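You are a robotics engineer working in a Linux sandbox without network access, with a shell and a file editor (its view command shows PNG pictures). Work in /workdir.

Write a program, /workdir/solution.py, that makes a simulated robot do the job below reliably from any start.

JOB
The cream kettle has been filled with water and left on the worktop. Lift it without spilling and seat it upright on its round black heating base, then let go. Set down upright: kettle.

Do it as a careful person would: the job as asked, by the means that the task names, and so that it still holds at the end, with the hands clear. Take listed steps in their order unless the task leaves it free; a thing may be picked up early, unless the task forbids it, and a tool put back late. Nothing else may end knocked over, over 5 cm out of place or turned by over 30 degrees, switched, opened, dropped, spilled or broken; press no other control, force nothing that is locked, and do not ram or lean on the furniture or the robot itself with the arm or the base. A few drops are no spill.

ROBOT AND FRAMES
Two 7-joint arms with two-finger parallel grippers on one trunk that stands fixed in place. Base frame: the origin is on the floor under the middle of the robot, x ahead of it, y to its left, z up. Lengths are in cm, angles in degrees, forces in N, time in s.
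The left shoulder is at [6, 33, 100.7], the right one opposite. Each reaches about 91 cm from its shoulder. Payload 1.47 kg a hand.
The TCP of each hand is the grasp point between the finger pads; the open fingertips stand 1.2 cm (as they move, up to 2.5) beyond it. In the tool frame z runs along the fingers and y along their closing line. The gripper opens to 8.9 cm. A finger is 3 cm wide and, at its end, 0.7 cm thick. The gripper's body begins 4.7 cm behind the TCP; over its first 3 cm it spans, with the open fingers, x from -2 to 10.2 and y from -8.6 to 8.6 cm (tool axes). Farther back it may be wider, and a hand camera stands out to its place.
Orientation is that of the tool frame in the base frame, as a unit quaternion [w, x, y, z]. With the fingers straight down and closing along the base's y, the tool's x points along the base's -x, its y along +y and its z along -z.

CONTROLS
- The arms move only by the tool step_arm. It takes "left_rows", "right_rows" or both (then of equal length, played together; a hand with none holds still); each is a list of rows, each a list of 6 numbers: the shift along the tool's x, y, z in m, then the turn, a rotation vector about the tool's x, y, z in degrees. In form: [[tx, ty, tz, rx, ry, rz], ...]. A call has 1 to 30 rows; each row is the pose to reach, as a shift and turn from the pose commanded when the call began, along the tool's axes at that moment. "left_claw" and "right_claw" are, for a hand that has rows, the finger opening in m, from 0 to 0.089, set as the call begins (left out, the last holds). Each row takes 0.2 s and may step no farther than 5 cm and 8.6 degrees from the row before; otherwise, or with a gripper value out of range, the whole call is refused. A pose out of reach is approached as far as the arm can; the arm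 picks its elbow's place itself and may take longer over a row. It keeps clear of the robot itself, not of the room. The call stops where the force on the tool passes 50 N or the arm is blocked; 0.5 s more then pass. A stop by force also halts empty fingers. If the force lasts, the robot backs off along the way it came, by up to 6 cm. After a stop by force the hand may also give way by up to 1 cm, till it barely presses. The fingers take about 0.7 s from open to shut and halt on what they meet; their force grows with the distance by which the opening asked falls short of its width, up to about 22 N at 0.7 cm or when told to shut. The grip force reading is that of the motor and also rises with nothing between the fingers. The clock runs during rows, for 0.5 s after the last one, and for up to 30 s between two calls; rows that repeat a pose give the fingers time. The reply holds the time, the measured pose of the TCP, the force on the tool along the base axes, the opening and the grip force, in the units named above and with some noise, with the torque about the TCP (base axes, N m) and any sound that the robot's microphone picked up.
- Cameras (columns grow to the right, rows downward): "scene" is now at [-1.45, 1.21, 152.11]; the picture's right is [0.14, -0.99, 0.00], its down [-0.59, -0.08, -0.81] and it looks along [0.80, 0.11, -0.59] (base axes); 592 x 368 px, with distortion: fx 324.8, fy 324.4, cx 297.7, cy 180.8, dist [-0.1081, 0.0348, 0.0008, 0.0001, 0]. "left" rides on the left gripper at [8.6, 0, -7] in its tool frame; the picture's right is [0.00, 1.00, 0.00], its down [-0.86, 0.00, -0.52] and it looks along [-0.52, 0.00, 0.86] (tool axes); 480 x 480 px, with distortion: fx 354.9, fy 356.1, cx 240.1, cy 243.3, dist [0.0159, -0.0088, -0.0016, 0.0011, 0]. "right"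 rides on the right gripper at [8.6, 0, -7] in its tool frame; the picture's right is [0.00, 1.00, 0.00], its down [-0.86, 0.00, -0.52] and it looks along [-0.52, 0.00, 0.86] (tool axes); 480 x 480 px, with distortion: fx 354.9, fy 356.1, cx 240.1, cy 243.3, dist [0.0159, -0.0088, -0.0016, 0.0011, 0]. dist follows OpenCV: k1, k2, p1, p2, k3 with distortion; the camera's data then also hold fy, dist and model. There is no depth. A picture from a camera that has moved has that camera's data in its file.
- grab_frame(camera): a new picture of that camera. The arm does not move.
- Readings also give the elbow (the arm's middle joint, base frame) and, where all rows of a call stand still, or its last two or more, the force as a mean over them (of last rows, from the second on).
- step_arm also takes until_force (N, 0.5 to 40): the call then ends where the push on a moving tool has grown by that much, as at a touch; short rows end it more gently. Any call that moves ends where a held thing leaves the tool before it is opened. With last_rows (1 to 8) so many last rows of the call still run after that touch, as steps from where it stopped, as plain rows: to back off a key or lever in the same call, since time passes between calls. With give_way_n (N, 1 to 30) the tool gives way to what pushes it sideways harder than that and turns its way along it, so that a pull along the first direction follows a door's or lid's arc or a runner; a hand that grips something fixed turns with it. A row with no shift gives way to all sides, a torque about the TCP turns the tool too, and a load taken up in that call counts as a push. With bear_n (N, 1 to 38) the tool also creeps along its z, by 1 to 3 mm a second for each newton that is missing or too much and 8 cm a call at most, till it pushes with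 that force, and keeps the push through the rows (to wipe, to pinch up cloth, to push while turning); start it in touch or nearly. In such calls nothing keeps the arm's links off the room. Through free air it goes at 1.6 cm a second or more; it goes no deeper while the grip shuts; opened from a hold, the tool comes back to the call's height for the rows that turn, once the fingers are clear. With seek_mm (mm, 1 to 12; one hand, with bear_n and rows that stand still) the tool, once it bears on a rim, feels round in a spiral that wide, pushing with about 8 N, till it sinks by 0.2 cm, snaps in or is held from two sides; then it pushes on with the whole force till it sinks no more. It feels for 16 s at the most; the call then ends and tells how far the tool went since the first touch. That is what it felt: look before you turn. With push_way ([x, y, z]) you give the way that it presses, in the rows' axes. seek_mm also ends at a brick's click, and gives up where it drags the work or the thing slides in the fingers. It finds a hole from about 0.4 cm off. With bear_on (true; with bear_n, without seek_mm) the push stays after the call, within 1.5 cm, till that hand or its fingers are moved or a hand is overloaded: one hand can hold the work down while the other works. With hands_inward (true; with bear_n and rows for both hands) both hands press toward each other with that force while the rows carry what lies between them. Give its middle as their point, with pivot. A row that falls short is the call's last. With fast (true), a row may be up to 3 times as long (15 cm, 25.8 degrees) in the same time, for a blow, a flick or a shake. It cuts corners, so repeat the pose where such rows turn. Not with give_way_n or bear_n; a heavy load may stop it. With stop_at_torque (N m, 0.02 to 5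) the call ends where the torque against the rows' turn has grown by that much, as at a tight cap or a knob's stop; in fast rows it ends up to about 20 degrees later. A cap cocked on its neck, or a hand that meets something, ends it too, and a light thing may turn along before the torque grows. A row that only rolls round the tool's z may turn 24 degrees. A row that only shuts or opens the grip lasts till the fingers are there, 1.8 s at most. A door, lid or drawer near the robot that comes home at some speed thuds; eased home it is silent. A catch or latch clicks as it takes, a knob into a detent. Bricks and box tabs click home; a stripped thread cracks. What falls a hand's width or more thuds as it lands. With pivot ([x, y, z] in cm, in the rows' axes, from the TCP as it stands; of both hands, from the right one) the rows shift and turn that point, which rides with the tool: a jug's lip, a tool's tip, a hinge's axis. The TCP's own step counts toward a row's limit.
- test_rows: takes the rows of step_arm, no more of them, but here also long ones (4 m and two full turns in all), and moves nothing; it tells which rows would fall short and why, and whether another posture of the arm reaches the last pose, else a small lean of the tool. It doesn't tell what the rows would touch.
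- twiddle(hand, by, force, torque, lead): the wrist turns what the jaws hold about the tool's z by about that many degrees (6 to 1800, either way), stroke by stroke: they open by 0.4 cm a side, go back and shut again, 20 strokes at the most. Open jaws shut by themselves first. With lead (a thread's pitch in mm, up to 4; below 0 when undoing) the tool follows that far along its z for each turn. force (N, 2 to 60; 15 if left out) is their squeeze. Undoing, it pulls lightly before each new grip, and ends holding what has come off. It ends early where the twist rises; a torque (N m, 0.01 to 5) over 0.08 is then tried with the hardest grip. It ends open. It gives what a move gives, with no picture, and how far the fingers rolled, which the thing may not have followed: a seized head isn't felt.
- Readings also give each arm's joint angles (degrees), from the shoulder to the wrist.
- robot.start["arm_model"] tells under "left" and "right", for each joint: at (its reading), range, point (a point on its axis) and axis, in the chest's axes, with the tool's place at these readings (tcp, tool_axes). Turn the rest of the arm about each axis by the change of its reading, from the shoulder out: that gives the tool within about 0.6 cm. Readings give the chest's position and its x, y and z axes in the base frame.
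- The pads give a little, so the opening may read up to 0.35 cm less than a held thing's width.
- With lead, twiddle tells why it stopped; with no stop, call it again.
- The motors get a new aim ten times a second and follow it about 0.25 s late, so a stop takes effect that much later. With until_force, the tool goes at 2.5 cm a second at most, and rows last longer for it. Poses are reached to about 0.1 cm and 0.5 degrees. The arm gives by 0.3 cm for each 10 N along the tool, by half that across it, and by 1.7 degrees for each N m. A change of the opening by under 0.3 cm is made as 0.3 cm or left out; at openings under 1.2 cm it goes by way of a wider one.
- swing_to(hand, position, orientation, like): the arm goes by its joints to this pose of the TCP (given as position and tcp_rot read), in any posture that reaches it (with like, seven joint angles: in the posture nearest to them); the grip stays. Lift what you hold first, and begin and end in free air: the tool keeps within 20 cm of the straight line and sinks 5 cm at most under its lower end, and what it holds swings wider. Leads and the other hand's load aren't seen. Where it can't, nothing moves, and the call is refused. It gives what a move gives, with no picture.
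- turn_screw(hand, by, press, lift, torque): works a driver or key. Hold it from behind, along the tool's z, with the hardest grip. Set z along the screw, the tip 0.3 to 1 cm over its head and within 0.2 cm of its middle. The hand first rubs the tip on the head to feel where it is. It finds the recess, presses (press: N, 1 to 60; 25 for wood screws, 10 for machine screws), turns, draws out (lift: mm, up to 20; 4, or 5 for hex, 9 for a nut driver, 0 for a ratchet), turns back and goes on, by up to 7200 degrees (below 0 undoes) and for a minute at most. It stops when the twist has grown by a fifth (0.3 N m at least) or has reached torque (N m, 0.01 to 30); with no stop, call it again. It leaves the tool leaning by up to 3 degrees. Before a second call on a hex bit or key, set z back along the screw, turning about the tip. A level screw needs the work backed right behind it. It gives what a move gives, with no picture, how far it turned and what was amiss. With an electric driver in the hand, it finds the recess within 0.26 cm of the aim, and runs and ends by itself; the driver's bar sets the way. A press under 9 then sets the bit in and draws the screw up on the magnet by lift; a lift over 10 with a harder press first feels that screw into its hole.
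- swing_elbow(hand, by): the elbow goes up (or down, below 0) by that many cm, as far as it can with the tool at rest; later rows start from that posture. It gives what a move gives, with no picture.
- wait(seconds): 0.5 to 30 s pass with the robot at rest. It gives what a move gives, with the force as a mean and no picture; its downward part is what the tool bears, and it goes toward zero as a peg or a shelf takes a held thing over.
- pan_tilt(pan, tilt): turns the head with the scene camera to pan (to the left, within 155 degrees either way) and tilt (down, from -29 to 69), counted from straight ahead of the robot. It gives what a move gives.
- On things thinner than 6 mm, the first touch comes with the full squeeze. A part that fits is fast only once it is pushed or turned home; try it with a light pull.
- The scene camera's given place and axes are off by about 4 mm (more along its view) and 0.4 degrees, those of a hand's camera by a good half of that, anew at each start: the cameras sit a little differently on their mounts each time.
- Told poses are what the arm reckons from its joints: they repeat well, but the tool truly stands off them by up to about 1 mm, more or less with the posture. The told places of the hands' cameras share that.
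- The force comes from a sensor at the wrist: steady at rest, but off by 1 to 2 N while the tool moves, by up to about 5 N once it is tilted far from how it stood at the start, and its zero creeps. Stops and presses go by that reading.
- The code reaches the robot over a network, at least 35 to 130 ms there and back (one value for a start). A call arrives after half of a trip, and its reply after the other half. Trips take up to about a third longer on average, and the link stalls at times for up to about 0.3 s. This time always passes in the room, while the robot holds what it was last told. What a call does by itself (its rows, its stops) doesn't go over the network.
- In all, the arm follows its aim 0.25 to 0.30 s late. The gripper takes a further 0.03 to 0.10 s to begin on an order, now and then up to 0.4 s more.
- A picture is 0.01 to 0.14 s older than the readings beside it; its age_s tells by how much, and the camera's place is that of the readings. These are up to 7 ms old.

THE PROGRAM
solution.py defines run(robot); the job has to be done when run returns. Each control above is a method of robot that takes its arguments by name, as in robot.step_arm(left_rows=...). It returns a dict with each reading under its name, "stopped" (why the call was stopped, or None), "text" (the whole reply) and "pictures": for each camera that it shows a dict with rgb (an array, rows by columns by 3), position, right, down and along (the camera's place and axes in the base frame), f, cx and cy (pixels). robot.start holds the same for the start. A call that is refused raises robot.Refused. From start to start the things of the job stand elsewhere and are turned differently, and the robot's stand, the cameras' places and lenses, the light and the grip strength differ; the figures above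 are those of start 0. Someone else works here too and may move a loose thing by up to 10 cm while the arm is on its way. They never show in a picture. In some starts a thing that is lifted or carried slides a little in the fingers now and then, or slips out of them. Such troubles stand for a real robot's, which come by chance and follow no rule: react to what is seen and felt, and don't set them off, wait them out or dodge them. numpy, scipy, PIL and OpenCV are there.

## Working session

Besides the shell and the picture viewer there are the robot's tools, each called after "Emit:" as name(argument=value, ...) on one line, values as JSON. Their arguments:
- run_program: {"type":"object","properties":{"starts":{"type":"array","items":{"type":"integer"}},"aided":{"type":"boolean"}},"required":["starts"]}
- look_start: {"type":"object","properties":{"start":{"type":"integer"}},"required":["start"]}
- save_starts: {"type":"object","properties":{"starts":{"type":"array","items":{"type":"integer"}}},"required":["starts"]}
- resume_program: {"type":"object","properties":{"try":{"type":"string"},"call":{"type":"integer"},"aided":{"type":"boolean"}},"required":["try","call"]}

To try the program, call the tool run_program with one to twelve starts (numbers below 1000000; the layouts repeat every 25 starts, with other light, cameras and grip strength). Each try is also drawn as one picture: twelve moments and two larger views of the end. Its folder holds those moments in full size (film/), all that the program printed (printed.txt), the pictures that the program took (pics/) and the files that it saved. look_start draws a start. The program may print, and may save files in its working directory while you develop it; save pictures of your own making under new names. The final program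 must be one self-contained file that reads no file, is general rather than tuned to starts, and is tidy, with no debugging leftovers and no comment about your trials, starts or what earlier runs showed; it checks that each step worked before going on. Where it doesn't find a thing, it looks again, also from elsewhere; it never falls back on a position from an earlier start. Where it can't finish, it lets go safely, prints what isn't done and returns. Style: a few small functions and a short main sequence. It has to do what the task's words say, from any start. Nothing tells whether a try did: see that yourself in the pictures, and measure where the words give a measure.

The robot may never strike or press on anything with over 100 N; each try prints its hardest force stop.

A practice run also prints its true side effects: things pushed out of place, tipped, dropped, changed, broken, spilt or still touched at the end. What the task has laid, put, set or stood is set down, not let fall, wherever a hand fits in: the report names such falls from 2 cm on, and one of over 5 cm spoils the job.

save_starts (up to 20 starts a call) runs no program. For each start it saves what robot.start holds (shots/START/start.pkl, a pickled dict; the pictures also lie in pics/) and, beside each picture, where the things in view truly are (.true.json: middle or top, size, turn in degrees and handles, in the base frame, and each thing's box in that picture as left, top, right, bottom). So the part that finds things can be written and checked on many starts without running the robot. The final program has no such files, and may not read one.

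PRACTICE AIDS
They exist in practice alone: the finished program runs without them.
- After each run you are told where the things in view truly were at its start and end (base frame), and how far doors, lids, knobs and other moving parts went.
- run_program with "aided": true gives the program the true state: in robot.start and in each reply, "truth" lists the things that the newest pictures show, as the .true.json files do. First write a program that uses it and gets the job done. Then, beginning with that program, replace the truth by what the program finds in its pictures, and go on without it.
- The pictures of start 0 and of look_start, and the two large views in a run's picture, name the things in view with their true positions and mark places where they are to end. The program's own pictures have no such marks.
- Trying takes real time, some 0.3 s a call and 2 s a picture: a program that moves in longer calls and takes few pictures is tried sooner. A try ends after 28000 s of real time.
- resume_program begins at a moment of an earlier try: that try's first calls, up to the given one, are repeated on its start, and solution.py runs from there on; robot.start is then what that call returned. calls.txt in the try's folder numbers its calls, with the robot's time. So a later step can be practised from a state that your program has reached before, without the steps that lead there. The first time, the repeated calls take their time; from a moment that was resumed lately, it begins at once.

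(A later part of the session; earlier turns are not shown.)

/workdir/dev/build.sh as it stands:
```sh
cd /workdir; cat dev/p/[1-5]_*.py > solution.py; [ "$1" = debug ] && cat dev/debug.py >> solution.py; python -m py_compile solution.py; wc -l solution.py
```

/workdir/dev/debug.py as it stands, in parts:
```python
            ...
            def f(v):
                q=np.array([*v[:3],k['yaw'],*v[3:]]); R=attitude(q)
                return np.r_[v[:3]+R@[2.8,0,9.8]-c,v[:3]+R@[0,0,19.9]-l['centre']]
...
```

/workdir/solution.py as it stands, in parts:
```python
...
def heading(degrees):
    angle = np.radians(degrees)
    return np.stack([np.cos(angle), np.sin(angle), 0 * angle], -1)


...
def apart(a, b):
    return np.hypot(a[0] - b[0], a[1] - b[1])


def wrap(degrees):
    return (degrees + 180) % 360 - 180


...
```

```bash
cd /workdir && cp solution.py dev/final_v1.py && cp -r dev/p dev/p_v4 && sh dev/build.sh debug && cat > dev/inject2.py <<'E'
LAY={0:(64,36,243),1:(62,32,293),2:(65,29,78),3:(56,22,38),4:(66,15,200),5:(58,12,322),6:(59,8,18),7:(66,-11,260),8:(60,19,274),9:(64,40,217),10:(62,22,185),11:(60,17,313),12:(60,27,244),13:(61,24,87),14:(57,27,58),15:(60,38,215),16:(59,28,240),17:(59,3,13),18:(57,16,295),19:(63,12,269),20:(62.6,19,116),21:(60.4,23,88),23:(55,32,346),24:(60.4,22,309)}
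AIM={7:(.7,0),8:(.75,90),12:(.8,180),19:(.7,270),20:(.8,200),21:(.65,45),4:(.9,130),6:(.85,310),13:(.7,160),17:(.9,0),23:(.6,270),24:(1.,90)}
ST={'lay':None}
_survey=survey
def survey(rig):
    k,b=_survey(rig)
    if ST['lay'] is None:
        ST['lay']=min(AIM,key=lambda l:apart(LAY[l],k)+abs(wrap(LAY[l][2]-k[3]))/3); print('aim',ST['lay'],AIM[ST['lay']]); ST['aim']=AIM[ST['lay']]
    return k,b
_watch=watch_base
def watch_base(*a):
    k,b=_watch(*a)
    if (f:=ST.pop('aim',None)): b[:3]+=f[0]*heading(f[1])
    return k,b
E
cat dev/inject2.py >> solution.py
```

```text
729 solution.py
```

Emit:
run_program(starts=[407,408,412,419,420,421,404,406,413,417,423,424], aided=true)

```text
start 407: the program ran to its end; ended at 70 s after 42 calls; force stops 0; side effects: none; picture: runs/032_start407/film.png
truly, at the start (base frame, cm): kettle middle [65.0, -13.9, 100.8], turned -101.0 degrees; kettle base middle [93.2, -21.5, 92.1], turned 0.0 degrees; kettle switch middle [55.1, -14.4, 93.2], turned to -0.0 degrees (shut 0.0, open 14.0); kettle lid middle [65.6, -11.1, 110.9], turned to -0.0 degrees (shut 0.0, open 82.0)
truly, at the end (base frame, cm): kettle middle [90.8, -22.7, 102.4], turned -160.0 degrees; kettle base middle [93.2, -21.5, 92.1], turned 0.0 degrees; folded tea towel middle [93.0, 23.0, 91.8], turned -84.0 degrees; kettle lid middle [93.5, -21.8, 112.5], turned to -0.0 degrees (shut 0.0, open 82.0); kettle switch middle [85.3, -14.4, 94.8], turned to 0.0 degrees (shut 0.0, open 14.0); kettle base cord middle [101.2, -1.4, 95.6]; kettle base plug middle [112.8, 5.0, 107.0], turned -90.0 degrees
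truly, parts that move: kettle switch turns from 0 (shut) to 14 (open) degrees: -0 at the start, -0 to -0 on the way, 0 at the end; kettle lid turns from 0 (shut) to 82 (open) degrees: -0 at the start, -0 to -0 on the way, -0 at the end
aim 7 (0.7, 0)
Done: the kettle is seated on its base.

start 408: the program ran to its end; ended at 73 s after 42 calls; force stops 0; side effects: none; picture: runs/032_start408/film.png
truly, at the start (base frame, cm): kettle middle [60.2, 15.1, 100.8], turned -86.0 degrees; kettle base middle [80.7, -7.8, 92.1], turned -94.0 degrees; kettle lid middle [60.1, 17.9, 110.9], turned to -0.0 degrees (shut 0.0, open 82.0); kettle switch middle [50.7, 12.1, 93.2], turned to -0.0 degrees (shut 0.0, open 14.0)
truly, at the end (base frame, cm): kettle middle [78.6, -9.4, 102.4], turned -145.0 degrees; kettle base middle [80.7, -7.8, 92.1], turned -95.0 degrees; kettle lid middle [80.9, -7.8, 112.5], turned to -0.0 degrees (shut 0.0, open 82.0); kettle switch middle [71.1, -2.8, 94.8], turned to 0.0 degrees (shut 0.0, open 14.0); folded tea towel middle [88.0, 28.0, 91.8], turned -84.0 degrees
truly, parts that move: kettle lid turns from 0 (shut) to 82 (open) degrees: -0 at the start, -0 to -0 on the way, -0 at the end; kettle switch turns from 0 (shut) to 14 (open) degrees: -0 at the start, -0 to -0 on the way, 0 at the end
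aim 8 (0.75, 90)
Done: the kettle is seated on its base.

start 412: the program ran to its end; ended at 75 s after 43 calls; force stops 0; side effects: none; picture: runs/032_start412/film.png
truly, at the start (base frame, cm): kettle middle [59.1, 23.6, 100.8], turned -116.0 degrees; kettle base middle [98.2, -0.4, 92.1], turned -133.0 degrees
truly, at the end (base frame, cm): kettle middle [95.0, -2.0, 102.4], turned -149.0 degrees; kettle base middle [98.2, -0.4, 92.1], turned -133.0 degrees; folded tea towel middle [88.0, 28.0, 91.8], turned -84.0 degrees; kettle switch middle [88.0, 5.1, 94.8], turned to 0.0 degrees (shut 0.0, open 14.0); washing-up liquid middle [99.0, 43.0, 102.2], turned -75.0 degrees; kettle lid middle [97.5, -0.6, 112.5], turned to -0.0 degrees (shut 0.0, open 82.0); kettle base plug middle [107.8, 10.0, 107.0], turned -90.0 degrees
truly, parts that move: kettle lid turns from 0 (shut) to 82 (open) degrees: -0 at the start, -0 to -0 on the way, -0 at the end; kettle switch turns from 0 (shut) to 14 (open) degrees: -0 at the start, -0 to -0 on the way, 0 at the end
aim 12 (0.8, 180)
Done: the kettle is seated on its base.

start 419: the program ran to its end; ended at 122 s after 71 calls; force stops 0; side effects: none; picture: runs/032_start419/film.png
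truly, at the start (base frame, cm): kettle middle [63.4, 8.7, 100.8], turned -92.0 degrees; kettle base middle [98.2, -5.4, 92.1], turned 26.0 degrees; kettle lid middle [63.5, 11.5, 110.9], turned to -0.0 degrees (shut 0.0, open 82.0); kettle switch middle [53.7, 6.6, 93.2], turned to -0.0 degrees (shut 0.0, open 14.0)
truly, at the end (base frame, cm): kettle middle [95.6, -7.4, 102.4], turned -150.0 degrees; kettle base middle [98.2, -5.4, 92.1], turned 26.0 degrees; folded tea towel middle [88.0, 23.0, 91.8], turned -84.0 degrees; washing-up liquid middle [99.0, 38.0, 102.2], turned -75.0 degrees; kettle switch middle [88.7, -0.3, 94.8], turned to 0.0 degrees (shut 0.0, open 14.0); kettle base cord middle [97.9, 7.4, 96.4]; kettle lid middle [98.1, -6.0, 112.5], turned to -0.0 degrees (shut 0.0, open 82.0); kettle base plug middle [107.8, 5.0, 107.0], turned -90.0 degrees
truly, parts that move: kettle lid turns from 0 (shut) to 82 (open) degrees: -0 at the start, -0 to -0 on the way, -0 at the end; kettle switch turns from 0 (shut) to 14 (open) degrees: -0 at the start, -0 to -0 on the way, 0 at the end
aim 19 (0.7, 270)
Setback: the kettle does not hang fast.
Done: the kettle is seated on its base.

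start 420: the program ran to its end; ended at 80 s after 49 calls; force stops 0; side effects: none; picture: runs/032_start420/film.png
truly, at the start (base frame, cm): kettle middle [61.4, 21.4, 100.8], turned 116.0 degrees; kettle base middle [82.7, -10.2, 92.1], turned 13.0 degrees; kettle lid middle [62.6, 18.9, 110.9], turned to -0.0 degrees (shut 0.0, open 82.0)
truly, at the end (base frame, cm): kettle middle [80.7, -7.7, 102.4], turned 130.0 degrees; kettle base middle [82.7, -10.2, 92.1], turned 13.0 degrees; kettle lid middle [82.4, -9.9, 112.5], turned to -0.0 degrees (shut 0.0, open 82.0)
truly, parts that move: kettle lid turns from 0 (shut) to 82 (open) degrees: -0 at the start, -0 to -0 on the way, -0 at the end; kettle switch turns from 0 (shut) to 14 (open) degrees: -0 at the start, -0 to -0 on the way, 0 at the end
aim 20 (0.8, 200)
Done: the kettle is seated on its base.

start 421: the program ran to its end; ended at 77 s after 44 calls; force stops 0; side effects: none; picture: runs/032_start421/film.png
truly, at the start (base frame, cm): kettle middle [60.5, 25.8, 100.8], turned 88.0 degrees; kettle base middle [77.5, -18.9, 92.1], turned -89.0 degrees; kettle lid middle [60.4, 23.0, 110.9], turned to -0.0 degrees (shut 0.0, open 82.0)
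truly, at the end (base frame, cm): kettle middle [76.1, -16.1, 102.4], turned 124.0 degrees; kettle base middle [77.5, -18.9, 92.1], turned -89.0 degrees; kettle lid middle [77.7, -18.5, 112.5], turned to -0.0 degrees (shut 0.0, open 82.0)
truly, parts that move: kettle lid turns from 0 (shut) to 82 (open) degrees: -0 at the start, -0 to -0 on the way, -0 at the end; kettle switch turns from 0 (shut) to 14 (open) degrees: -0 at the start, -0 to -0 on the way, -0 at the end; tap spout turns from 0 (shut) to 60 (open) degrees: 0 at the start, 0 to 0 on the way, 0 at the end
aim 21 (0.65, 45)
Done: the kettle is seated on its base.

start 404: the program ran to its end; ended at 125 s after 59 calls; force stops 0; side effects: none; picture: runs/032_start404/film.png
truly, at the start (base frame, cm): kettle middle [63.0, 14.3, 100.8], turned -160.0 degrees; kettle base middle [87.7, -16.7, 92.1], turned -84.0 degrees; kettle lid middle [65.7, 15.2, 110.9], turned to -0.0 degrees (shut 0.0, open 82.0); kettle switch middle [57.5, 22.6, 93.2], turned to -0.0 degrees (shut 0.0, open 14.0)
truly, at the end (base frame, cm): kettle middle [85.0, -18.1, 102.4], turned -150.0 degrees; kettle base middle [87.7, -16.7, 92.1], turned -84.0 degrees; kettle lid middle [87.4, -16.7, 112.5], turned to -0.0 degrees (shut 0.0, open 82.0); kettle switch middle [78.0, -10.9, 94.8], turned to 0.0 degrees (shut 0.0, open 14.0); folded tea towel middle [93.0, 28.0, 91.8], turned -84.0 degrees
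truly, parts that move: kettle lid turns from 0 (shut) to 82 (open) degrees: -0 at the start, -0 to -0 on the way, -0 at the end; kettle switch turns from 0 (shut) to 14 (open) degrees: -0 at the start, -0 to -0 on the way, 0 at the end
aim 4 (0.9, 130)
Done: the kettle is seated on its base.

start 406: the program ran to its end; ended at 137 s after 61 calls; force stops 0; side effects: none; picture: runs/032_start406/film.png
truly, at the start (base frame, cm): kettle middle [61.8, 8.9, 100.8], turned 18.0 degrees; kettle base middle [89.8, -17.2, 92.1], turned -102.0 degrees; kettle lid middle [59.1, 8.2, 110.9], turned to -0.0 degrees (shut 0.0, open 82.0); kettle switch middle [67.0, 0.5, 93.2], turned to -0.0 degrees (shut 0.0, open 14.0)
truly, at the end (base frame, cm): kettle middle [87.2, -18.9, 102.4], turned -149.0 degrees; kettle base middle [89.8, -17.2, 92.1], turned -102.0 degrees; kettle lid middle [89.6, -17.5, 112.5], turned to -0.0 degrees (shut 0.0, open 82.0); folded tea towel middle [88.0, 28.0, 91.8], turned -84.0 degrees; kettle switch middle [80.2, -11.9, 94.8], turned to 0.0 degrees (shut 0.0, open 14.0); kettle base plug middle [107.8, 10.0, 107.0], turned -90.0 degrees
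truly, parts that move: kettle lid turns from 0 (shut) to 82 (open) degrees: -0 at the start, -0 to -0 on the way, -0 at the end; kettle switch turns from 0 (shut) to 14 (open) degrees: -0 at the start, -0 to -0 on the way, 0 at the end
aim 6 (0.85, 310)
Done: the kettle is seated on its base.

start 413: the program ran to its end; ended at 123 s after 59 calls; force stops 0; side effects: none; picture: runs/032_start413/film.png
truly, at the start (base frame, cm): kettle middle [61.8, 27.0, 100.8], turned 87.0 degrees; kettle base middle [86.2, -8.2, 92.1], turned -55.0 degrees
truly, at the end (base frame, cm): kettle middle [83.7, -5.6, 102.4], turned 133.0 degrees; kettle base middle [86.2, -8.2, 92.1], turned -55.0 degrees; kettle lid middle [85.5, -7.7, 112.5], turned to -0.0 degrees (shut 0.0, open 82.0)
truly, parts that move: kettle lid turns from 0 (shut) to 82 (open) degrees: -0 at the start, -0 to -0 on the way, -0 at the end; kettle switch turns from 0 (shut) to 14 (open) degrees: -0 at the start, -0 to -0 on the way, 0 at the end
aim 13 (0.7, 160)
Done: the kettle is seated on its base.

start 417: the program ran to its end; ended at 142 s after 69 calls; force stops 0; side effects: none; picture: runs/032_start417/film.png
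truly, at the start (base frame, cm): kettle middle [62.1, 3.7, 100.8], turned 13.0 degrees; kettle base middle [88.0, -12.9, 92.1], turned -4.0 degrees; kettle lid middle [59.3, 3.1, 110.9], turned to -0.0 degrees (shut 0.0, open 82.0); kettle switch middle [66.6, -5.1, 93.2], turned to -0.0 degrees (shut 0.0, open 14.0)
truly, at the end (base frame, cm): kettle middle [86.1, -10.5, 102.4], turned 131.0 degrees; kettle base middle [88.1, -12.8, 92.1], turned -5.0 degrees; kettle lid middle [87.9, -12.7, 112.5], turned to -0.0 degrees (shut 0.0, open 82.0)
truly, parts that move: kettle lid turns from 0 (shut) to 82 (open) degrees: -0 at the start, -0 to -0 on the way, -0 at the end; kettle switch turns from 0 (shut) to 14 (open) degrees: -0 at the start, -0 to -0 on the way, 0 at the end
aim 17 (0.9, 0)
Done: the kettle is seated on its base.

start 423: the program ran to its end; ended at 131 s after 60 calls; force stops 0; side effects: none; picture: runs/032_start423/film.png
truly, at the start (base frame, cm): kettle middle [57.8, 31.4, 100.8], turned -14.0 degrees; kettle base middle [70.8, -5.0, 92.1], turned -93.0 degrees; kettle lid middle [55.1, 32.2, 110.9], turned to -0.0 degrees (shut 0.0, open 82.0); kettle switch middle [57.8, 21.5, 93.2], turned to -0.0 degrees (shut 0.0, open 14.0)
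truly, at the end (base frame, cm): kettle middle [69.3, -7.2, 102.4], turned -131.0 degrees; kettle base middle [70.9, -5.0, 92.1], turned -92.0 degrees; kettle lid middle [71.2, -5.1, 112.5], turned to -0.0 degrees (shut 0.0, open 82.0); kettle switch middle [60.4, -2.7, 94.8], turned to 0.0 degrees (shut 0.0, open 14.0)
truly, parts that move: kettle lid turns from 0 (shut) to 82 (open) degrees: -0 at the start, -0 to -0 on the way, -0 at the end; kettle switch turns from 0 (shut) to 14 (open) degrees: -0 at the start, -0 to -0 on the way, 0 at the end
aim 23 (0.6, 270)
Done: the kettle is seated on its base.

start 424: the program ran to its end; ended at 135 s after 68 calls; force stops 0; side effects: none; picture: runs/032_start424/film.png
truly, at the start (base frame, cm): kettle middle [62.1, 19.8, 100.8], turned -51.0 degrees; kettle base middle [77.5, -8.0, 92.1], turned -102.0 degrees; kettle lid middle [60.4, 22.1, 110.9], turned to -0.0 degrees (shut 0.0, open 82.0); kettle switch middle [56.1, 11.9, 93.2], turned to -0.0 degrees (shut 0.0, open 14.0)
truly, at the end (base frame, cm): kettle middle [75.2, -9.8, 102.4], turned -140.0 degrees; kettle base middle [77.6, -7.9, 92.1], turned -102.0 degrees; kettle lid middle [77.4, -8.0, 112.5], turned to -0.0 degrees (shut 0.0, open 82.0); kettle switch middle [67.1, -3.9, 94.8], turned to 0.0 degrees (shut 0.0, open 14.0); folded tea towel middle [88.0, 28.0, 91.8], turned -84.0 degrees
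truly, parts that move: kettle lid turns from 0 (shut) to 82 (open) degrees: -0 at the start, -0 to -0 on the way, -0 at the end; kettle switch turns from 0 (shut) to 14 (open) degrees: -0 at the start, -0 to -0 on the way, 0 at the end
aim 24 (1.0, 90)
Done: the kettle is seated on its base.
```

```bash
cd /workdir && cp dev/final_v1.py solution.py && md5sum solution.py && sed -n '/fetch\/hook\/move/,$p' runs/032_start419/trace.txt | cut -c1-250 | head -50
```

```text
361b16e1828519fa1361773e759d7ea3  solution.py
31.6 fetch/hook/move right p=[63.3, 1.2, 106.0] hd=88 F=[0.4, -0.3, -0.1] load=0.0 gap=5.99 q=[32, 34, -27, 98, 113, 94, -126] fk=0.10 
34.4 fetch/hook/move right p=[63.3, 2.9, 106.0] hd=88 F=[0.4, -0.3, 0.1] load=-0.2 gap=5.99 q=[32, 34, -26, 96, 113, 92, -126] fk=0.04 stopped in row 11 (right hand): the force on the tool changed by as mu
35.2 fetch/hook/shift/move right p=[63.4, 2.6, 106.0] hd=88 F=[0.1, -0.6, 0.0] load=-0.1 gap=5.99 q=[32, 34, -26, 96, 113, 92, -126] fk=0.05 
37.0 fetch/hook/grip right p=[63.3, 2.7, 105.8] hd=88 F=[-0.4, 1.2, 0.3] load=-0.4 gap=1.27 q=[32, 34, -26, 97, 113, 92, -126] fk=0.06 
39.0 fetch/carry/move right p=[63.3, 2.6, 109.8] hd=88 F=[0.8, -0.2, -13.3] load=13.2 gap=1.27 q=[32, 31, -26, 96, 112, 91, -122] fk=0.11 
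40.4 fetch/carry/move right p=[67.4, -0.6, 109.8] hd=76 F=[-0.4, -0.2, -8.1] load=8.0 gap=1.57 q=[32, 28, -27, 98, 117, 81, -124] fk=0.06 
   FAILED the kettle does not hang fast
41.8 fetch/carry/move right p=[63.4, 2.7, 110.2] hd=88 F=[0.9, -0.3, -13.8] load=13.7 gap=1.57 q=[31, 30, -25, 95, 112, 90, -123] fk=0.06 
45.8 fetch/let_go/set_down/shift/move right p=[63.3, 2.8, 106.1] hd=88 F=[0.6, -0.9, -8.5] load=8.4 gap=1.57 q=[31, 35, -25, 97, 116, 95, -127] fk=0.06 stopped in row 17 (right hand): the force on the tool changed by as mu
46.6 fetch/let_go/set_down/shift/move right p=[63.4, 2.8, 106.0] hd=88 F=[1.0, -1.6, -4.7] load=4.6 gap=1.57 q=[31, 35, -25, 97, 116, 95, -128] fk=0.14 
47.4 fetch/let_go/set_down/shift/move right p=[63.3, 2.8, 105.6] hd=88 F=[0.6, -1.7, -5.7] load=5.6 gap=1.49 q=[31, 36, -24, 97, 116, 95, -128] fk=0.04 
48.3 fetch/let_go/set_down/shift/move right p=[63.4, 2.8, 105.4] hd=88 F=[0.5, -2.6, -4.3] load=4.2 gap=1.49 q=[31, 36, -24, 97, 116, 95, -128] fk=0.09 
49.1 fetch/let_go/set_down/shift/move right p=[63.4, 2.8, 105.4] hd=88 F=[0.1, -3.4, -0.1] load=0.0 gap=1.49 q=[31, 36, -24, 97, 116, 95, -128] fk=0.08 
51.4 fetch/let_go/grip right p=[63.4, 2.8, 105.4] hd=88 F=[0.3, -0.6, -0.2] load=0.1 gap=5.97 q=[31, 36, -24, 96, 116, 95, -129] fk=0.04 
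53.0 fetch/let_go/shift/move right p=[63.1, -6.1, 104.0] hd=88 F=[0.0, -0.6, 0.3] load=-0.4 gap=5.97 q=[24, 35, -27, 100, 109, 103, -130] fk=0.10 
55.6 survey/survey/rise/shift/move right p=[51.8, -11.4, 130.0] hd=88 F=[0.1, -0.1, 0.5] load=-0.6 gap=5.97 q=[28, -6, -30, 110, 95, 92, -106] fk=0.05 
57.5 survey/survey/swing right p=[40.0, -38.0, 128.0] hd=51 F=[0.6, -0.6, -0.2] load=0.1 gap=5.97 q=[-14, -40, -25, 130, 66, 84, -92] fk=0.07 
   SEE survey/survey/locate k [62.1, 12.1, 91.1, 275.6, 0.0, -0.3] b [98.2, -5.1, 91.1] sup [0.86, 0.97] off [-36.09, 17.19, 0.07]
   TRUE k [62.2, 11.6, 91.0, -85.0, 0.0, 0.0] b [98.2, -5.4, 91.0] off [-36.04, 16.99, 0.0]
   SEE survey/survey/locate k [62.1, 12.1, 91.0, 275.7, -0.0, -0.1] b [98.2, -5.1, 91.0] sup [0.85, 0.98] off [-36.1, 17.18, -0.01]
   TRUE k [62.2, 11.6, 91.0, -85.0, 0.0, 0.0] b [98.2, -5.4, 91.0] off [-36.04, 16.99, 0.0]
   PLAN (np.float64(0.8082819065588982), 'right', np.int64(12))
67.2 fetch/swing right p=[64.1, -8.5, 127.0] hd=96 F=[0.4, -0.6, -0.1] load=0.0 gap=5.97 q=[18, 29, -29, 74, 108, 106, -99] fk=0.12 
69.5 fetch/grip right p=[64.1, -8.4, 127.0] hd=96 F=[0.5, -0.5, 0.0] load=-0.1 gap=5.97 q=[18, 29, -29, 74, 107, 106, -99] fk=0.08 
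   SEE fetch/confirm k [62.2, 12.0, 91.0, 275.0, -0.0, -0.2] b [98.3, -5.1, 91.0] sup [0.93, 0.97] off [-36.08, 17.16, -0.03]
   TRUE k [62.2, 11.5, 91.0, -85.0, 0.0, 0.0] b [98.2, -5.4, 91.0] off [-36.02, 16.94, 0.0]
78.9 fetch/move right p=[63.7, -5.6, 106.0] hd=95 F=[0.0, -0.4, 0.4] load=-0.5 gap=5.97 q=[21, 38, -26, 90, 105, 107, -124] fk=0.08 
   SEE fetch/confirm k [62.2, 11.9, 91.0, 274.8, -0.2, -0.2] b [98.3, -5.3, 91.0] sup [0.85, 0.98] off [-36.08, 17.22, -0.02]
   TRUE k [62.2, 11.5, 91.0, -85.0, 0.0, 0.0] b [98.2, -5.4, 91.0] off [-36.02, 16.94, 0.0]
82.8 fetch/hook/move right p=[63.2, 1.4, 105.9] hd=95 F=[0.3, -0.4, 0.2] load=0.2 gap=5.97 q=[27, 38, -24, 90, 108, 99, -124] fk=0.03 
85.8 fetch/hook/move right p=[63.0, 3.0, 105.9] hd=94 F=[0.4, -0.7, 0.3] load=0.1 gap=5.97 q=[28, 38, -24, 90, 109, 97, -124] fk=0.06 stopped in row 12 (right hand): the force on the tool changed by as mu
86.6 fetch/hook/shift/move right p=[63.1, 2.8, 105.9] hd=94 F=[0.4, -0.5, 0.1] load=0.3 gap=5.97 q=[28, 38, -24, 90, 109, 97, -124] fk=0.05 
88.4 fetch/hook/grip right p=[63.0, 2.9, 105.8] hd=95 F=[0.9, 2.1, 0.1] load=0.3 gap=1.24 q=[28, 38, -23, 90, 109, 97, -124] fk=0.09 
90.7 fetch/carry/move right p=[63.0, 2.8, 109.8] hd=95 F=[0.2, -0.8, -13.5] load=13.9 gap=1.24 q=[28, 35, -23, 89, 108, 96, -120] fk=0.19 
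92.1 fetch/carry/move right p=[67.2, -0.7, 110.0] hd=82 F=[0.7, -0.5, -13.0] load=13.4 gap=1.24 q=[28, 31, -24, 93, 113, 87, -122] fk=0.17 
94.4 fetch/carry/move right p=[71.4, -3.8, 111.4] hd=68 F=[0.3, -0.3, -13.8] load=14.2 gap=1.27 q=[30, 29, -27, 95, 121, 76, -124] fk=0.07 
95.8 fetch/carry/move right p=[75.8, -6.4, 112.9] hd=55 F=[0.8, -0.1, -13.2] load=13.6 gap=1.27 q=[31, 28, -27, 93, 128, 63, -126] fk=0.14 
98.0 fetch/carry/move right p=[80.5, -8.9, 114.2] hd=42 F=[0.4, -0.4, -13.8] load=14.2 gap=1.27 q=[32, 32, -27, 86, 138, 48, -129] fk=0.11 
99.4 fetch/carry/move right p=[85.4, -10.8, 114.0] hd=29 F=[-0.6, -0.6, -12.9] load=13.3 gap=1.27 q=[32, 40, -28, 73, 151, 34, -135] fk=0.08 
103.5 fetch/carry/watch_base/watch_base/move left p=[72.5, 23.0, 118.1] hd=-48 F=[0.1, -1.2, 1.7] load=-1.7 gap=8.88 q=[33, 13, -42, 102, 106, 60, -112] fk=0.13 
   SEE fetch/carry/watch_base/watch_base k [92.9, -6.1, 99.1, 209.4, -0.2, -0.0] b [98.0, -5.1, 91.0] sup [0.88, 0.9] off [-5.14, -0.99, 8.12]
   TRUE k [92.9, -6.6, 99.1, -151.0, 0.0, 0.0] b [98.2, -5.4, 91.0] off [-5.33, -1.17, 8.1]
107.4 fetch/carry/reach_out/move right p=[90.6, -10.6, 110.2] hd=29 F=[0.2, -0.8, -13.5] load=13.9 gap=1.27 q=[27, 56, -28, 52, 151, 31, -129] fk=0.09 
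111.2 fetch/seat/set_down/shift/move right p=[90.5, -10.5, 107.4] hd=29 F=[-1.2, -0.7, -4.5] load=4.9 gap=1.27 q=[26, 57, -27, 55, 156, 35, -134] fk=0.12 stopped in row 16 (right hand): the force on the tool changed by as mu
112.1 fetch/seat/set_down/shift/move right p=[90.6, -10.4, 107.4] hd=29 F=[0.3, -1.6, -2.4] load=2.8 gap=1.27 q=[26, 57, -27, 55, 155, 35, -134] fk=0.17 
   SEE fetch/seat/locate k [98.3, -5.7, 92.7, 210.1, 0.4, -0.2] b [98.2, -5.2, 91.0] sup [0.9, 1.0] off [0.08, -0.5, 1.66]
   TRUE k [98.3, -6.0, 92.7, -150.0, 0.6, -0.8] b [98.2, -5.4, 91.0] off [0.06, -0.59, 1.68]
117.1 fetch/let_go/grip right p=[90.6, -10.5, 106.7] hd=29 F=[0.4, -0.5, 0.1] load=0.3 gap=5.97 q=[26, 57, -27, 55, 155, 35, -135] fk=0.07 
118.9 fetch/let_go/shift/move right p=[82.7, -14.7, 105.4] hd=29 F=[0.6, -0.3, 0.2] load=0.2 gap=5.97 q=[31, 37, -28, 90, 156, 50, -145] fk=0.08 
121.5 fetch/rise/shift/move right p=[67.4, -18.4, 130.0] hd=29 F=[0.4, -0.4, 0.2] load=0.2 gap=5.97 q=[38, -6, -26, 105, 132, 22, -136] fk=0.11 
```

View /workdir/runs/032_start419/film.png

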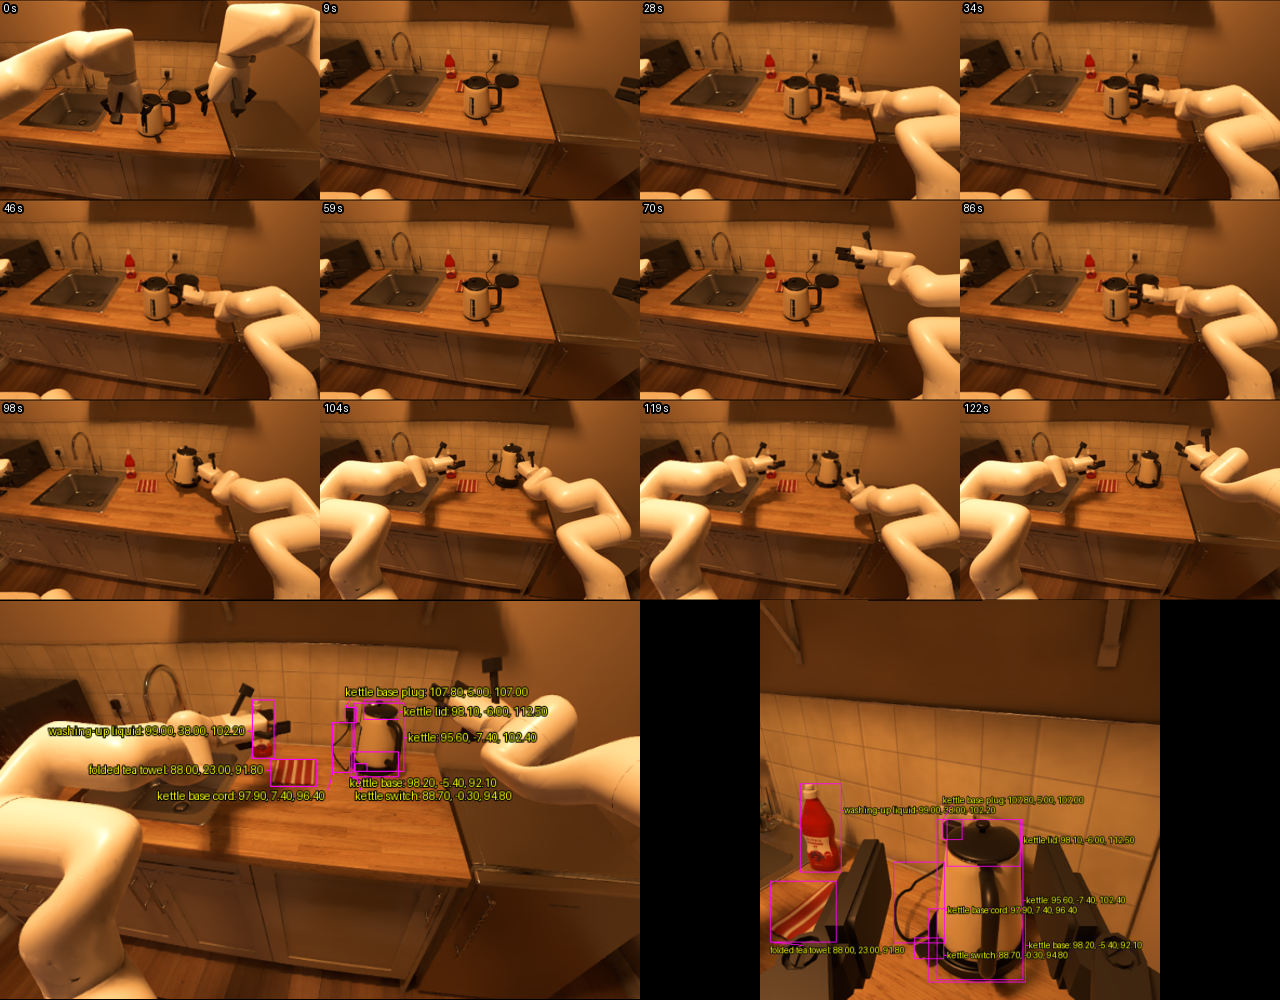

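Emit:
run_program(starts=[337,338,339,340,341,342,343,344,345,346])

```text
start 337: the program ran to its end; ended at 77 s after 43 calls; force stops 0; side effects: none; picture: runs/033_start337/film.png
truly, at the start (base frame, cm): kettle middle [59.1, 23.6, 100.8], turned -116.0 degrees; kettle base middle [98.2, -0.4, 92.1], turned -133.0 degrees; kettle lid middle [60.4, 26.1, 110.9], turned to -0.0 degrees (shut 0.0, open 82.0); kettle switch middle [49.4, 25.7, 93.2], turned to -0.0 degrees (shut 0.0, open 14.0)
truly, at the end (base frame, cm): kettle middle [96.1, -1.9, 102.4], turned -149.0 degrees; kettle base middle [98.3, -0.3, 92.1], turned -132.0 degrees; folded tea towel middle [88.0, 28.0, 91.8], turned -84.0 degrees; kettle switch middle [89.0, 5.2, 94.8], turned to 0.0 degrees (shut 0.0, open 14.0); washing-up liquid middle [99.0, 43.0, 102.2], turned -75.0 degrees; kettle lid middle [98.5, -0.5, 112.5], turned to -0.0 degrees (shut 0.0, open 82.0); kettle base plug middle [107.8, 10.0, 107.0], turned -90.0 degrees
truly, parts that move: kettle lid turns from 0 (shut) to 82 (open) degrees: -0 at the start, -0 to -0 on the way, -0 at the end; kettle switch turns from 0 (shut) to 14 (open) degrees: -0 at the start, -0 to -0 on the way, 0 at the end
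Done: the kettle is seated on its base.

start 338: the program ran to its end; ended at 135 s after 59 calls; force stops 0; side effects: none; picture: runs/033_start338/film.png
truly, at the start (base frame, cm): kettle middle [61.8, 27.0, 100.8], turned 87.0 degrees; kettle base middle [86.2, -8.2, 92.1], turned -55.0 degrees; kettle lid middle [61.6, 24.2, 110.9], turned to -0.0 degrees (shut 0.0, open 82.0)
truly, at the end (base frame, cm): kettle middle [84.0, -6.0, 102.4], turned 141.0 degrees; kettle base middle [86.2, -8.2, 92.1], turned -55.0 degrees; kettle lid middle [86.2, -7.8, 112.5], turned to -0.0 degrees (shut 0.0, open 82.0)
truly, parts that move: kettle lid turns from 0 (shut) to 82 (open) degrees: -0 at the start, -0 to -0 on the way, -0 at the end; kettle switch turns from 0 (shut) to 14 (open) degrees: -0 at the start, -0 to -0 on the way, 0 at the end
Done: the kettle is seated on its base.

start 339: the program ran to its end; ended at 129 s after 59 calls; force stops 0; side effects: none; picture: runs/033_start339/film.png
truly, at the start (base frame, cm): kettle middle [59.0, 29.9, 100.8], turned 58.0 degrees; kettle base middle [98.2, 4.6, 92.1], turned -64.0 degrees; kettle lid middle [57.4, 27.5, 110.9], turned to -0.0 degrees (shut 0.0, open 82.0)
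truly, at the end (base frame, cm): kettle middle [95.5, 6.3, 102.4], turned 151.0 degrees; kettle base middle [98.2, 4.6, 92.1], turned -63.0 degrees; kettle lid middle [97.9, 4.9, 112.5], turned to -0.0 degrees (shut 0.0, open 82.0)
truly, parts that move: kettle lid turns from 0 (shut) to 82 (open) degrees: -0 at the start, -0 to -0 on the way, -0 at the end; kettle switch turns from 0 (shut) to 14 (open) degrees: -0 at the start, -0 to -0 on the way, 0 at the end
Done: the kettle is seated on its base.

start 340: the program ran to its end; ended at 134 s after 60 calls; force stops 0; side effects: none; picture: runs/033_start340/film.png
truly, at the start (base frame, cm): kettle middle [57.2, 35.8, 100.8], turned -145.0 degrees; kettle base middle [98.2, 4.6, 92.1], turned 32.0 degrees; kettle lid middle [59.5, 37.4, 110.9], turned to -0.0 degrees (shut 0.0, open 82.0); kettle switch middle [49.7, 42.3, 93.2], turned to -0.0 degrees (shut 0.0, open 14.0)
truly, at the end (base frame, cm): kettle middle [96.0, 6.2, 102.4], turned 151.0 degrees; kettle base middle [98.3, 4.6, 92.1], turned 31.0 degrees; kettle lid middle [98.5, 4.8, 112.5], turned to -0.0 degrees (shut 0.0, open 82.0); kettle base cord middle [97.4, 16.8, 96.6]
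truly, parts that move: kettle lid turns from 0 (shut) to 82 (open) degrees: -0 at the start, -0 to -0 on the way, -0 at the end; kettle switch turns from 0 (shut) to 14 (open) degrees: -0 at the start, -0 to -0 on the way, 0 at the end
Done: the kettle is seated on its base.

start 341: the program ran to its end; ended at 138 s after 61 calls; force stops 0; side effects: none; picture: runs/033_start341/film.png
truly, at the start (base frame, cm): kettle middle [57.8, 25.5, 100.8], turned -119.0 degrees; kettle base middle [98.2, -0.4, 92.1], turned 162.0 degrees; kettle lid middle [59.2, 27.9, 110.9], turned to -0.0 degrees (shut 0.0, open 82.0); kettle switch middle [48.2, 28.1, 93.2], turned to -0.0 degrees (shut 0.0, open 14.0)
truly, at the end (base frame, cm): kettle middle [95.1, -1.9, 102.8], turned -148.0 degrees; kettle base middle [98.3, -0.2, 92.1], turned 163.0 degrees; folded tea towel middle [88.0, 28.0, 91.8], turned -84.0 degrees; kettle switch middle [88.7, 5.0, 94.5], turned to 0.0 degrees (shut 0.0, open 14.0); kettle lid middle [96.6, -0.3, 113.0], turned to -0.0 degrees (shut 0.0, open 82.0); washing-up liquid middle [99.0, 43.0, 102.2], turned -75.0 degrees; kettle base plug middle [107.8, 10.0, 107.0], turned -90.0 degrees
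truly, parts that move: kettle lid turns from 0 (shut) to 82 (open) degrees: -0 at the start, -0 to -0 on the way, -0 at the end; kettle switch turns from 0 (shut) to 14 (open) degrees: -0 at the start, -0 to -0 on the way, 0 at the end
The kettle is centred on its base, but stands 0.5 cm high: it may not be fully seated.

start 342: the program ran to its end; ended at 139 s after 59 calls; force stops 0; side effects: none; picture: runs/033_start342/film.png
truly, at the start (base frame, cm): kettle middle [62.1, 3.7, 100.8], turned 13.0 degrees; kettle base middle [88.0, -12.9, 92.1], turned -4.0 degrees; kettle lid middle [59.3, 3.1, 110.9], turned to -0.0 degrees (shut 0.0, open 82.0); kettle switch middle [66.6, -5.1, 93.2], turned to -0.0 degrees (shut 0.0, open 14.0)
truly, at the end (base frame, cm): kettle middle [86.1, -10.7, 102.4], turned 132.0 degrees; kettle base middle [88.0, -12.9, 92.1], turned -4.0 degrees; kettle lid middle [87.9, -12.8, 112.5], turned to -0.0 degrees (shut 0.0, open 82.0)
truly, parts that move: kettle lid turns from 0 (shut) to 82 (open) degrees: -0 at the start, -0 to -0 on the way, -0 at the end; kettle switch turns from 0 (shut) to 14 (open) degrees: -0 at the start, -0 to -0 on the way, 0 at the end
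Done: the kettle is seated on its base.

start 343: the program ran to its end; ended at 125 s after 62 calls; force stops 0; side effects: none; picture: runs/033_start343/film.png
truly, at the start (base frame, cm): kettle middle [58.3, 13.8, 100.8], turned -66.0 degrees; kettle base middle [98.2, -5.4, 92.1], turned -124.0 degrees; kettle lid middle [57.2, 16.4, 110.9], turned to -0.0 degrees (shut 0.0, open 82.0); kettle switch middle [50.5, 7.7, 93.2], turned to -0.0 degrees (shut 0.0, open 14.0)
truly, at the end (base frame, cm): kettle middle [96.3, -6.8, 102.4], turned -152.0 degrees; kettle base middle [98.6, -5.2, 92.1], turned -125.0 degrees; folded tea towel middle [88.0, 23.0, 91.8], turned -84.0 degrees; washing-up liquid middle [99.0, 38.0, 102.2], turned -75.0 degrees; kettle switch middle [89.6, 0.6, 94.8], turned to 0.0 degrees (shut 0.0, open 14.0); kettle lid middle [98.8, -5.5, 112.5], turned to -0.0 degrees (shut 0.0, open 82.0); kettle base plug middle [107.8, 5.0, 107.0], turned -90.0 degrees
truly, parts that move: kettle lid turns from 0 (shut) to 82 (open) degrees: -0 at the start, -0 to -0 on the way, -0 at the end; kettle switch turns from 0 (shut) to 14 (open) degrees: -0 at the start, -0 to -0 on the way, 0 at the end
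Done: the kettle is seated on its base.

start 344: the program ran to its end; ended at 77 s after 43 calls; force stops 0; side effects: none; picture: runs/033_start344/film.png
truly, at the start (base frame, cm): kettle middle [63.4, 8.7, 100.8], turned -92.0 degrees; kettle base middle [98.2, -5.4, 92.1], turned 26.0 degrees; kettle lid middle [63.5, 11.5, 110.9], turned to -0.0 degrees (shut 0.0, open 82.0); kettle switch middle [53.7, 6.6, 93.2], turned to -0.0 degrees (shut 0.0, open 14.0)
truly, at the end (base frame, cm): kettle middle [95.7, -7.0, 102.4], turned -151.0 degrees; kettle base middle [98.2, -5.4, 92.1], turned 26.0 degrees; folded tea towel middle [88.0, 23.0, 91.8], turned -84.0 degrees; washing-up liquid middle [99.0, 38.0, 102.2], turned -75.0 degrees; kettle switch middle [88.9, 0.3, 94.8], turned to 0.0 degrees (shut 0.0, open 14.0); kettle base cord middle [97.9, 7.4, 96.4]; kettle lid middle [98.2, -5.6, 112.5], turned to -0.0 degrees (shut 0.0, open 82.0); kettle base plug middle [107.8, 5.0, 107.0], turned -90.0 degrees
truly, parts that move: kettle lid turns from 0 (shut) to 82 (open) degrees: -0 at the start, -0 to -0 on the way, -0 at the end; kettle switch turns from 0 (shut) to 14 (open) degrees: -0 at the start, -0 to -0 on the way, 0 at the end
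Done: the kettle is seated on its base.

start 345: the program ran to its end; ended at 76 s after 42 calls; force stops 0; side effects: none; picture: runs/033_start345/film.png
truly, at the start (base frame, cm): kettle middle [61.4, 21.4, 100.8], turned 116.0 degrees; kettle base middle [82.7, -10.2, 92.1], turned 13.0 degrees
truly, at the end (base frame, cm): kettle middle [81.0, -7.8, 102.4], turned 131.0 degrees; kettle base middle [82.7, -10.2, 92.1], turned 13.0 degrees; kettle lid middle [82.8, -10.0, 112.5], turned to -0.0 degrees (shut 0.0, open 82.0)
truly, parts that move: kettle lid turns from 0 (shut) to 82 (open) degrees: -0 at the start, -0 to -0 on the way, -0 at the end; kettle switch turns from 0 (shut) to 14 (open) degrees: -0 at the start, -0 to -0 on the way, 0 at the end
Done: the kettle is seated on its base.

start 346: the program ran to its end; ended at 137 s after 60 calls; force stops 0; side effects: none; picture: runs/033_start346/film.png
truly, at the start (base frame, cm): kettle middle [60.5, 25.8, 100.8], turned 88.0 degrees; kettle base middle [77.5, -18.9, 92.1], turned -89.0 degrees; kettle lid middle [60.4, 23.0, 110.9], turned to -0.0 degrees (shut 0.0, open 82.0)
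truly, at the end (base frame, cm): kettle middle [76.4, -16.6, 102.4], turned 116.0 degrees; kettle base middle [77.5, -18.9, 92.1], turned -90.0 degrees; kettle lid middle [77.6, -19.1, 112.5], turned to -0.0 degrees (shut 0.0, open 82.0)
truly, parts that move: kettle lid turns from 0 (shut) to 82 (open) degrees: -0 at the start, -0 to -0 on the way, -0 at the end; kettle switch turns from 0 (shut) to 14 (open) degrees: -0 at the start, -0 to -0 on the way, -0 at the end
Done: the kettle is seated on its base.
```

```bash
cd /workdir && md5sum solution.py runs/033_start346/solution.py && grep -c -i "pickle\|open(\|truth\|inject" solution.py; python - <<'E'
from PIL import Image,ImageDraw
o=Image.new('RGB',(1920,1200))
for i,s in enumerate(range(337,347)):
    m=Image.open(f'runs/033_start{s}/film.png').crop((0,600,640,1000)).point(lambda v:int(255*(v/255)**.7)).resize((480,300))
    ImageDraw.Draw(m).text((5,5),str(s),fill=(0,255,0)); o.paste(m,(480*(i%4),300*(i//4)))
o.crop((0,0,1920,900)).save('/tmp/z2.png')
E
```

```text
361b16e1828519fa1361773e759d7ea3  solution.py
361b16e1828519fa1361773e759d7ea3  runs/033_start346/solution.py
0
```

View /tmp/z2.png

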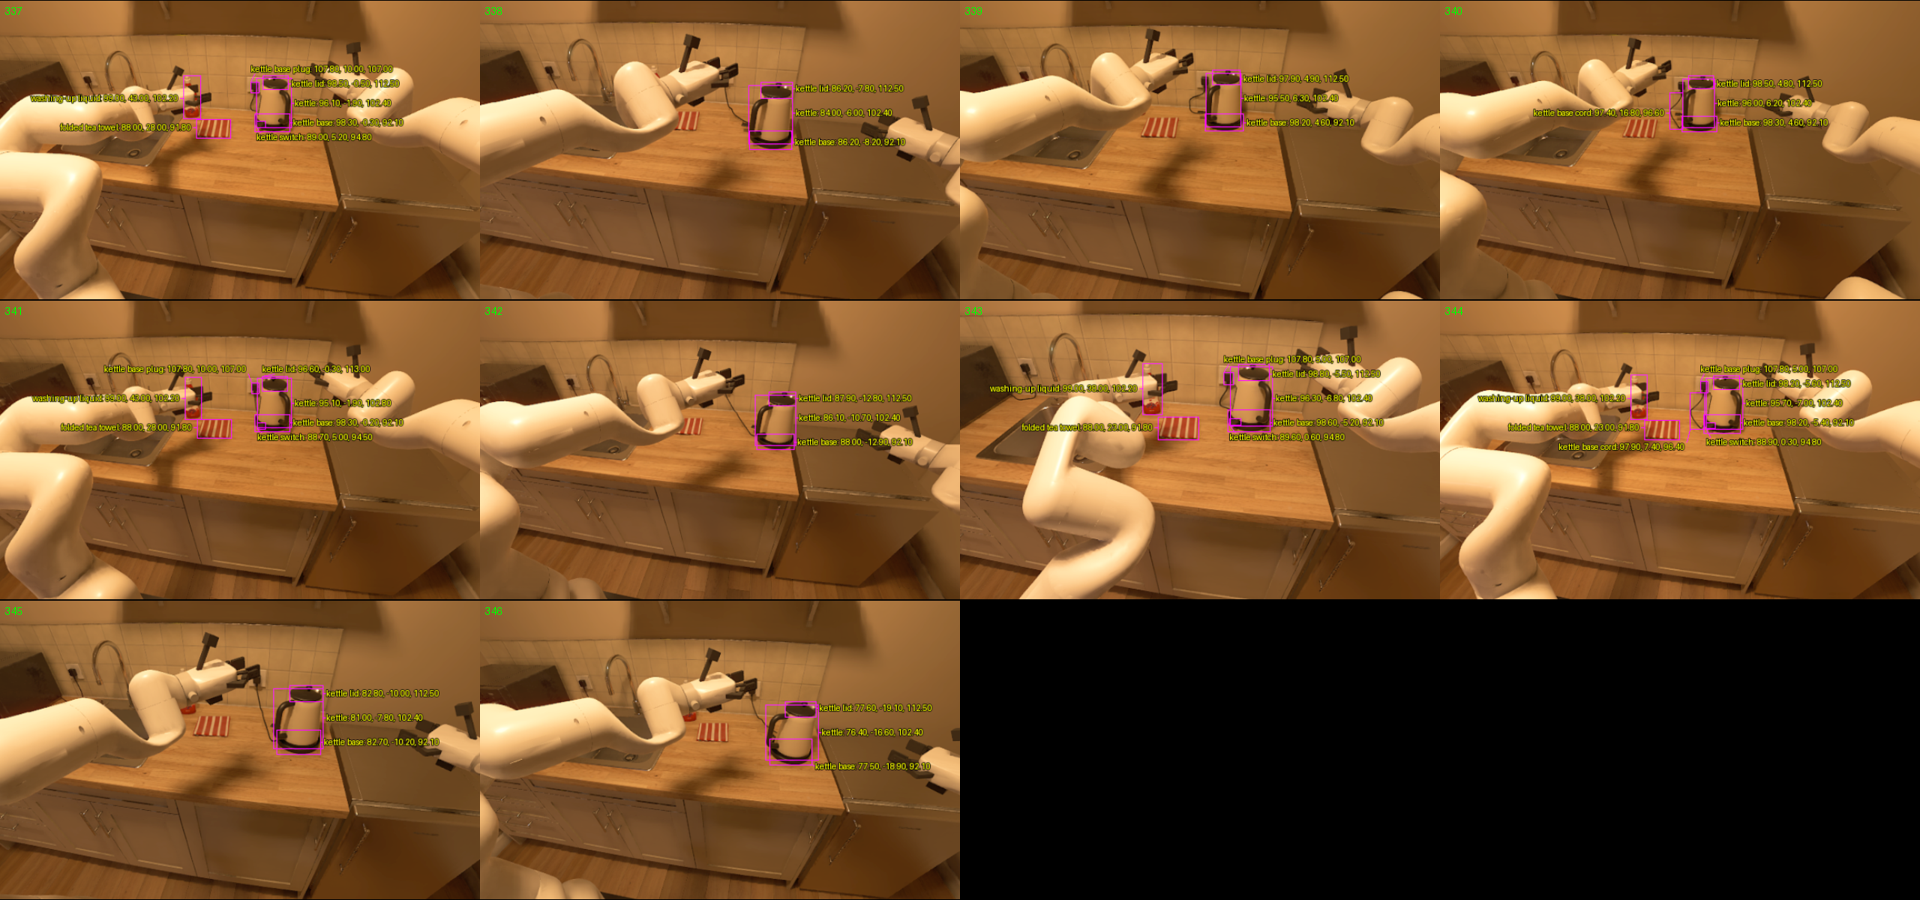

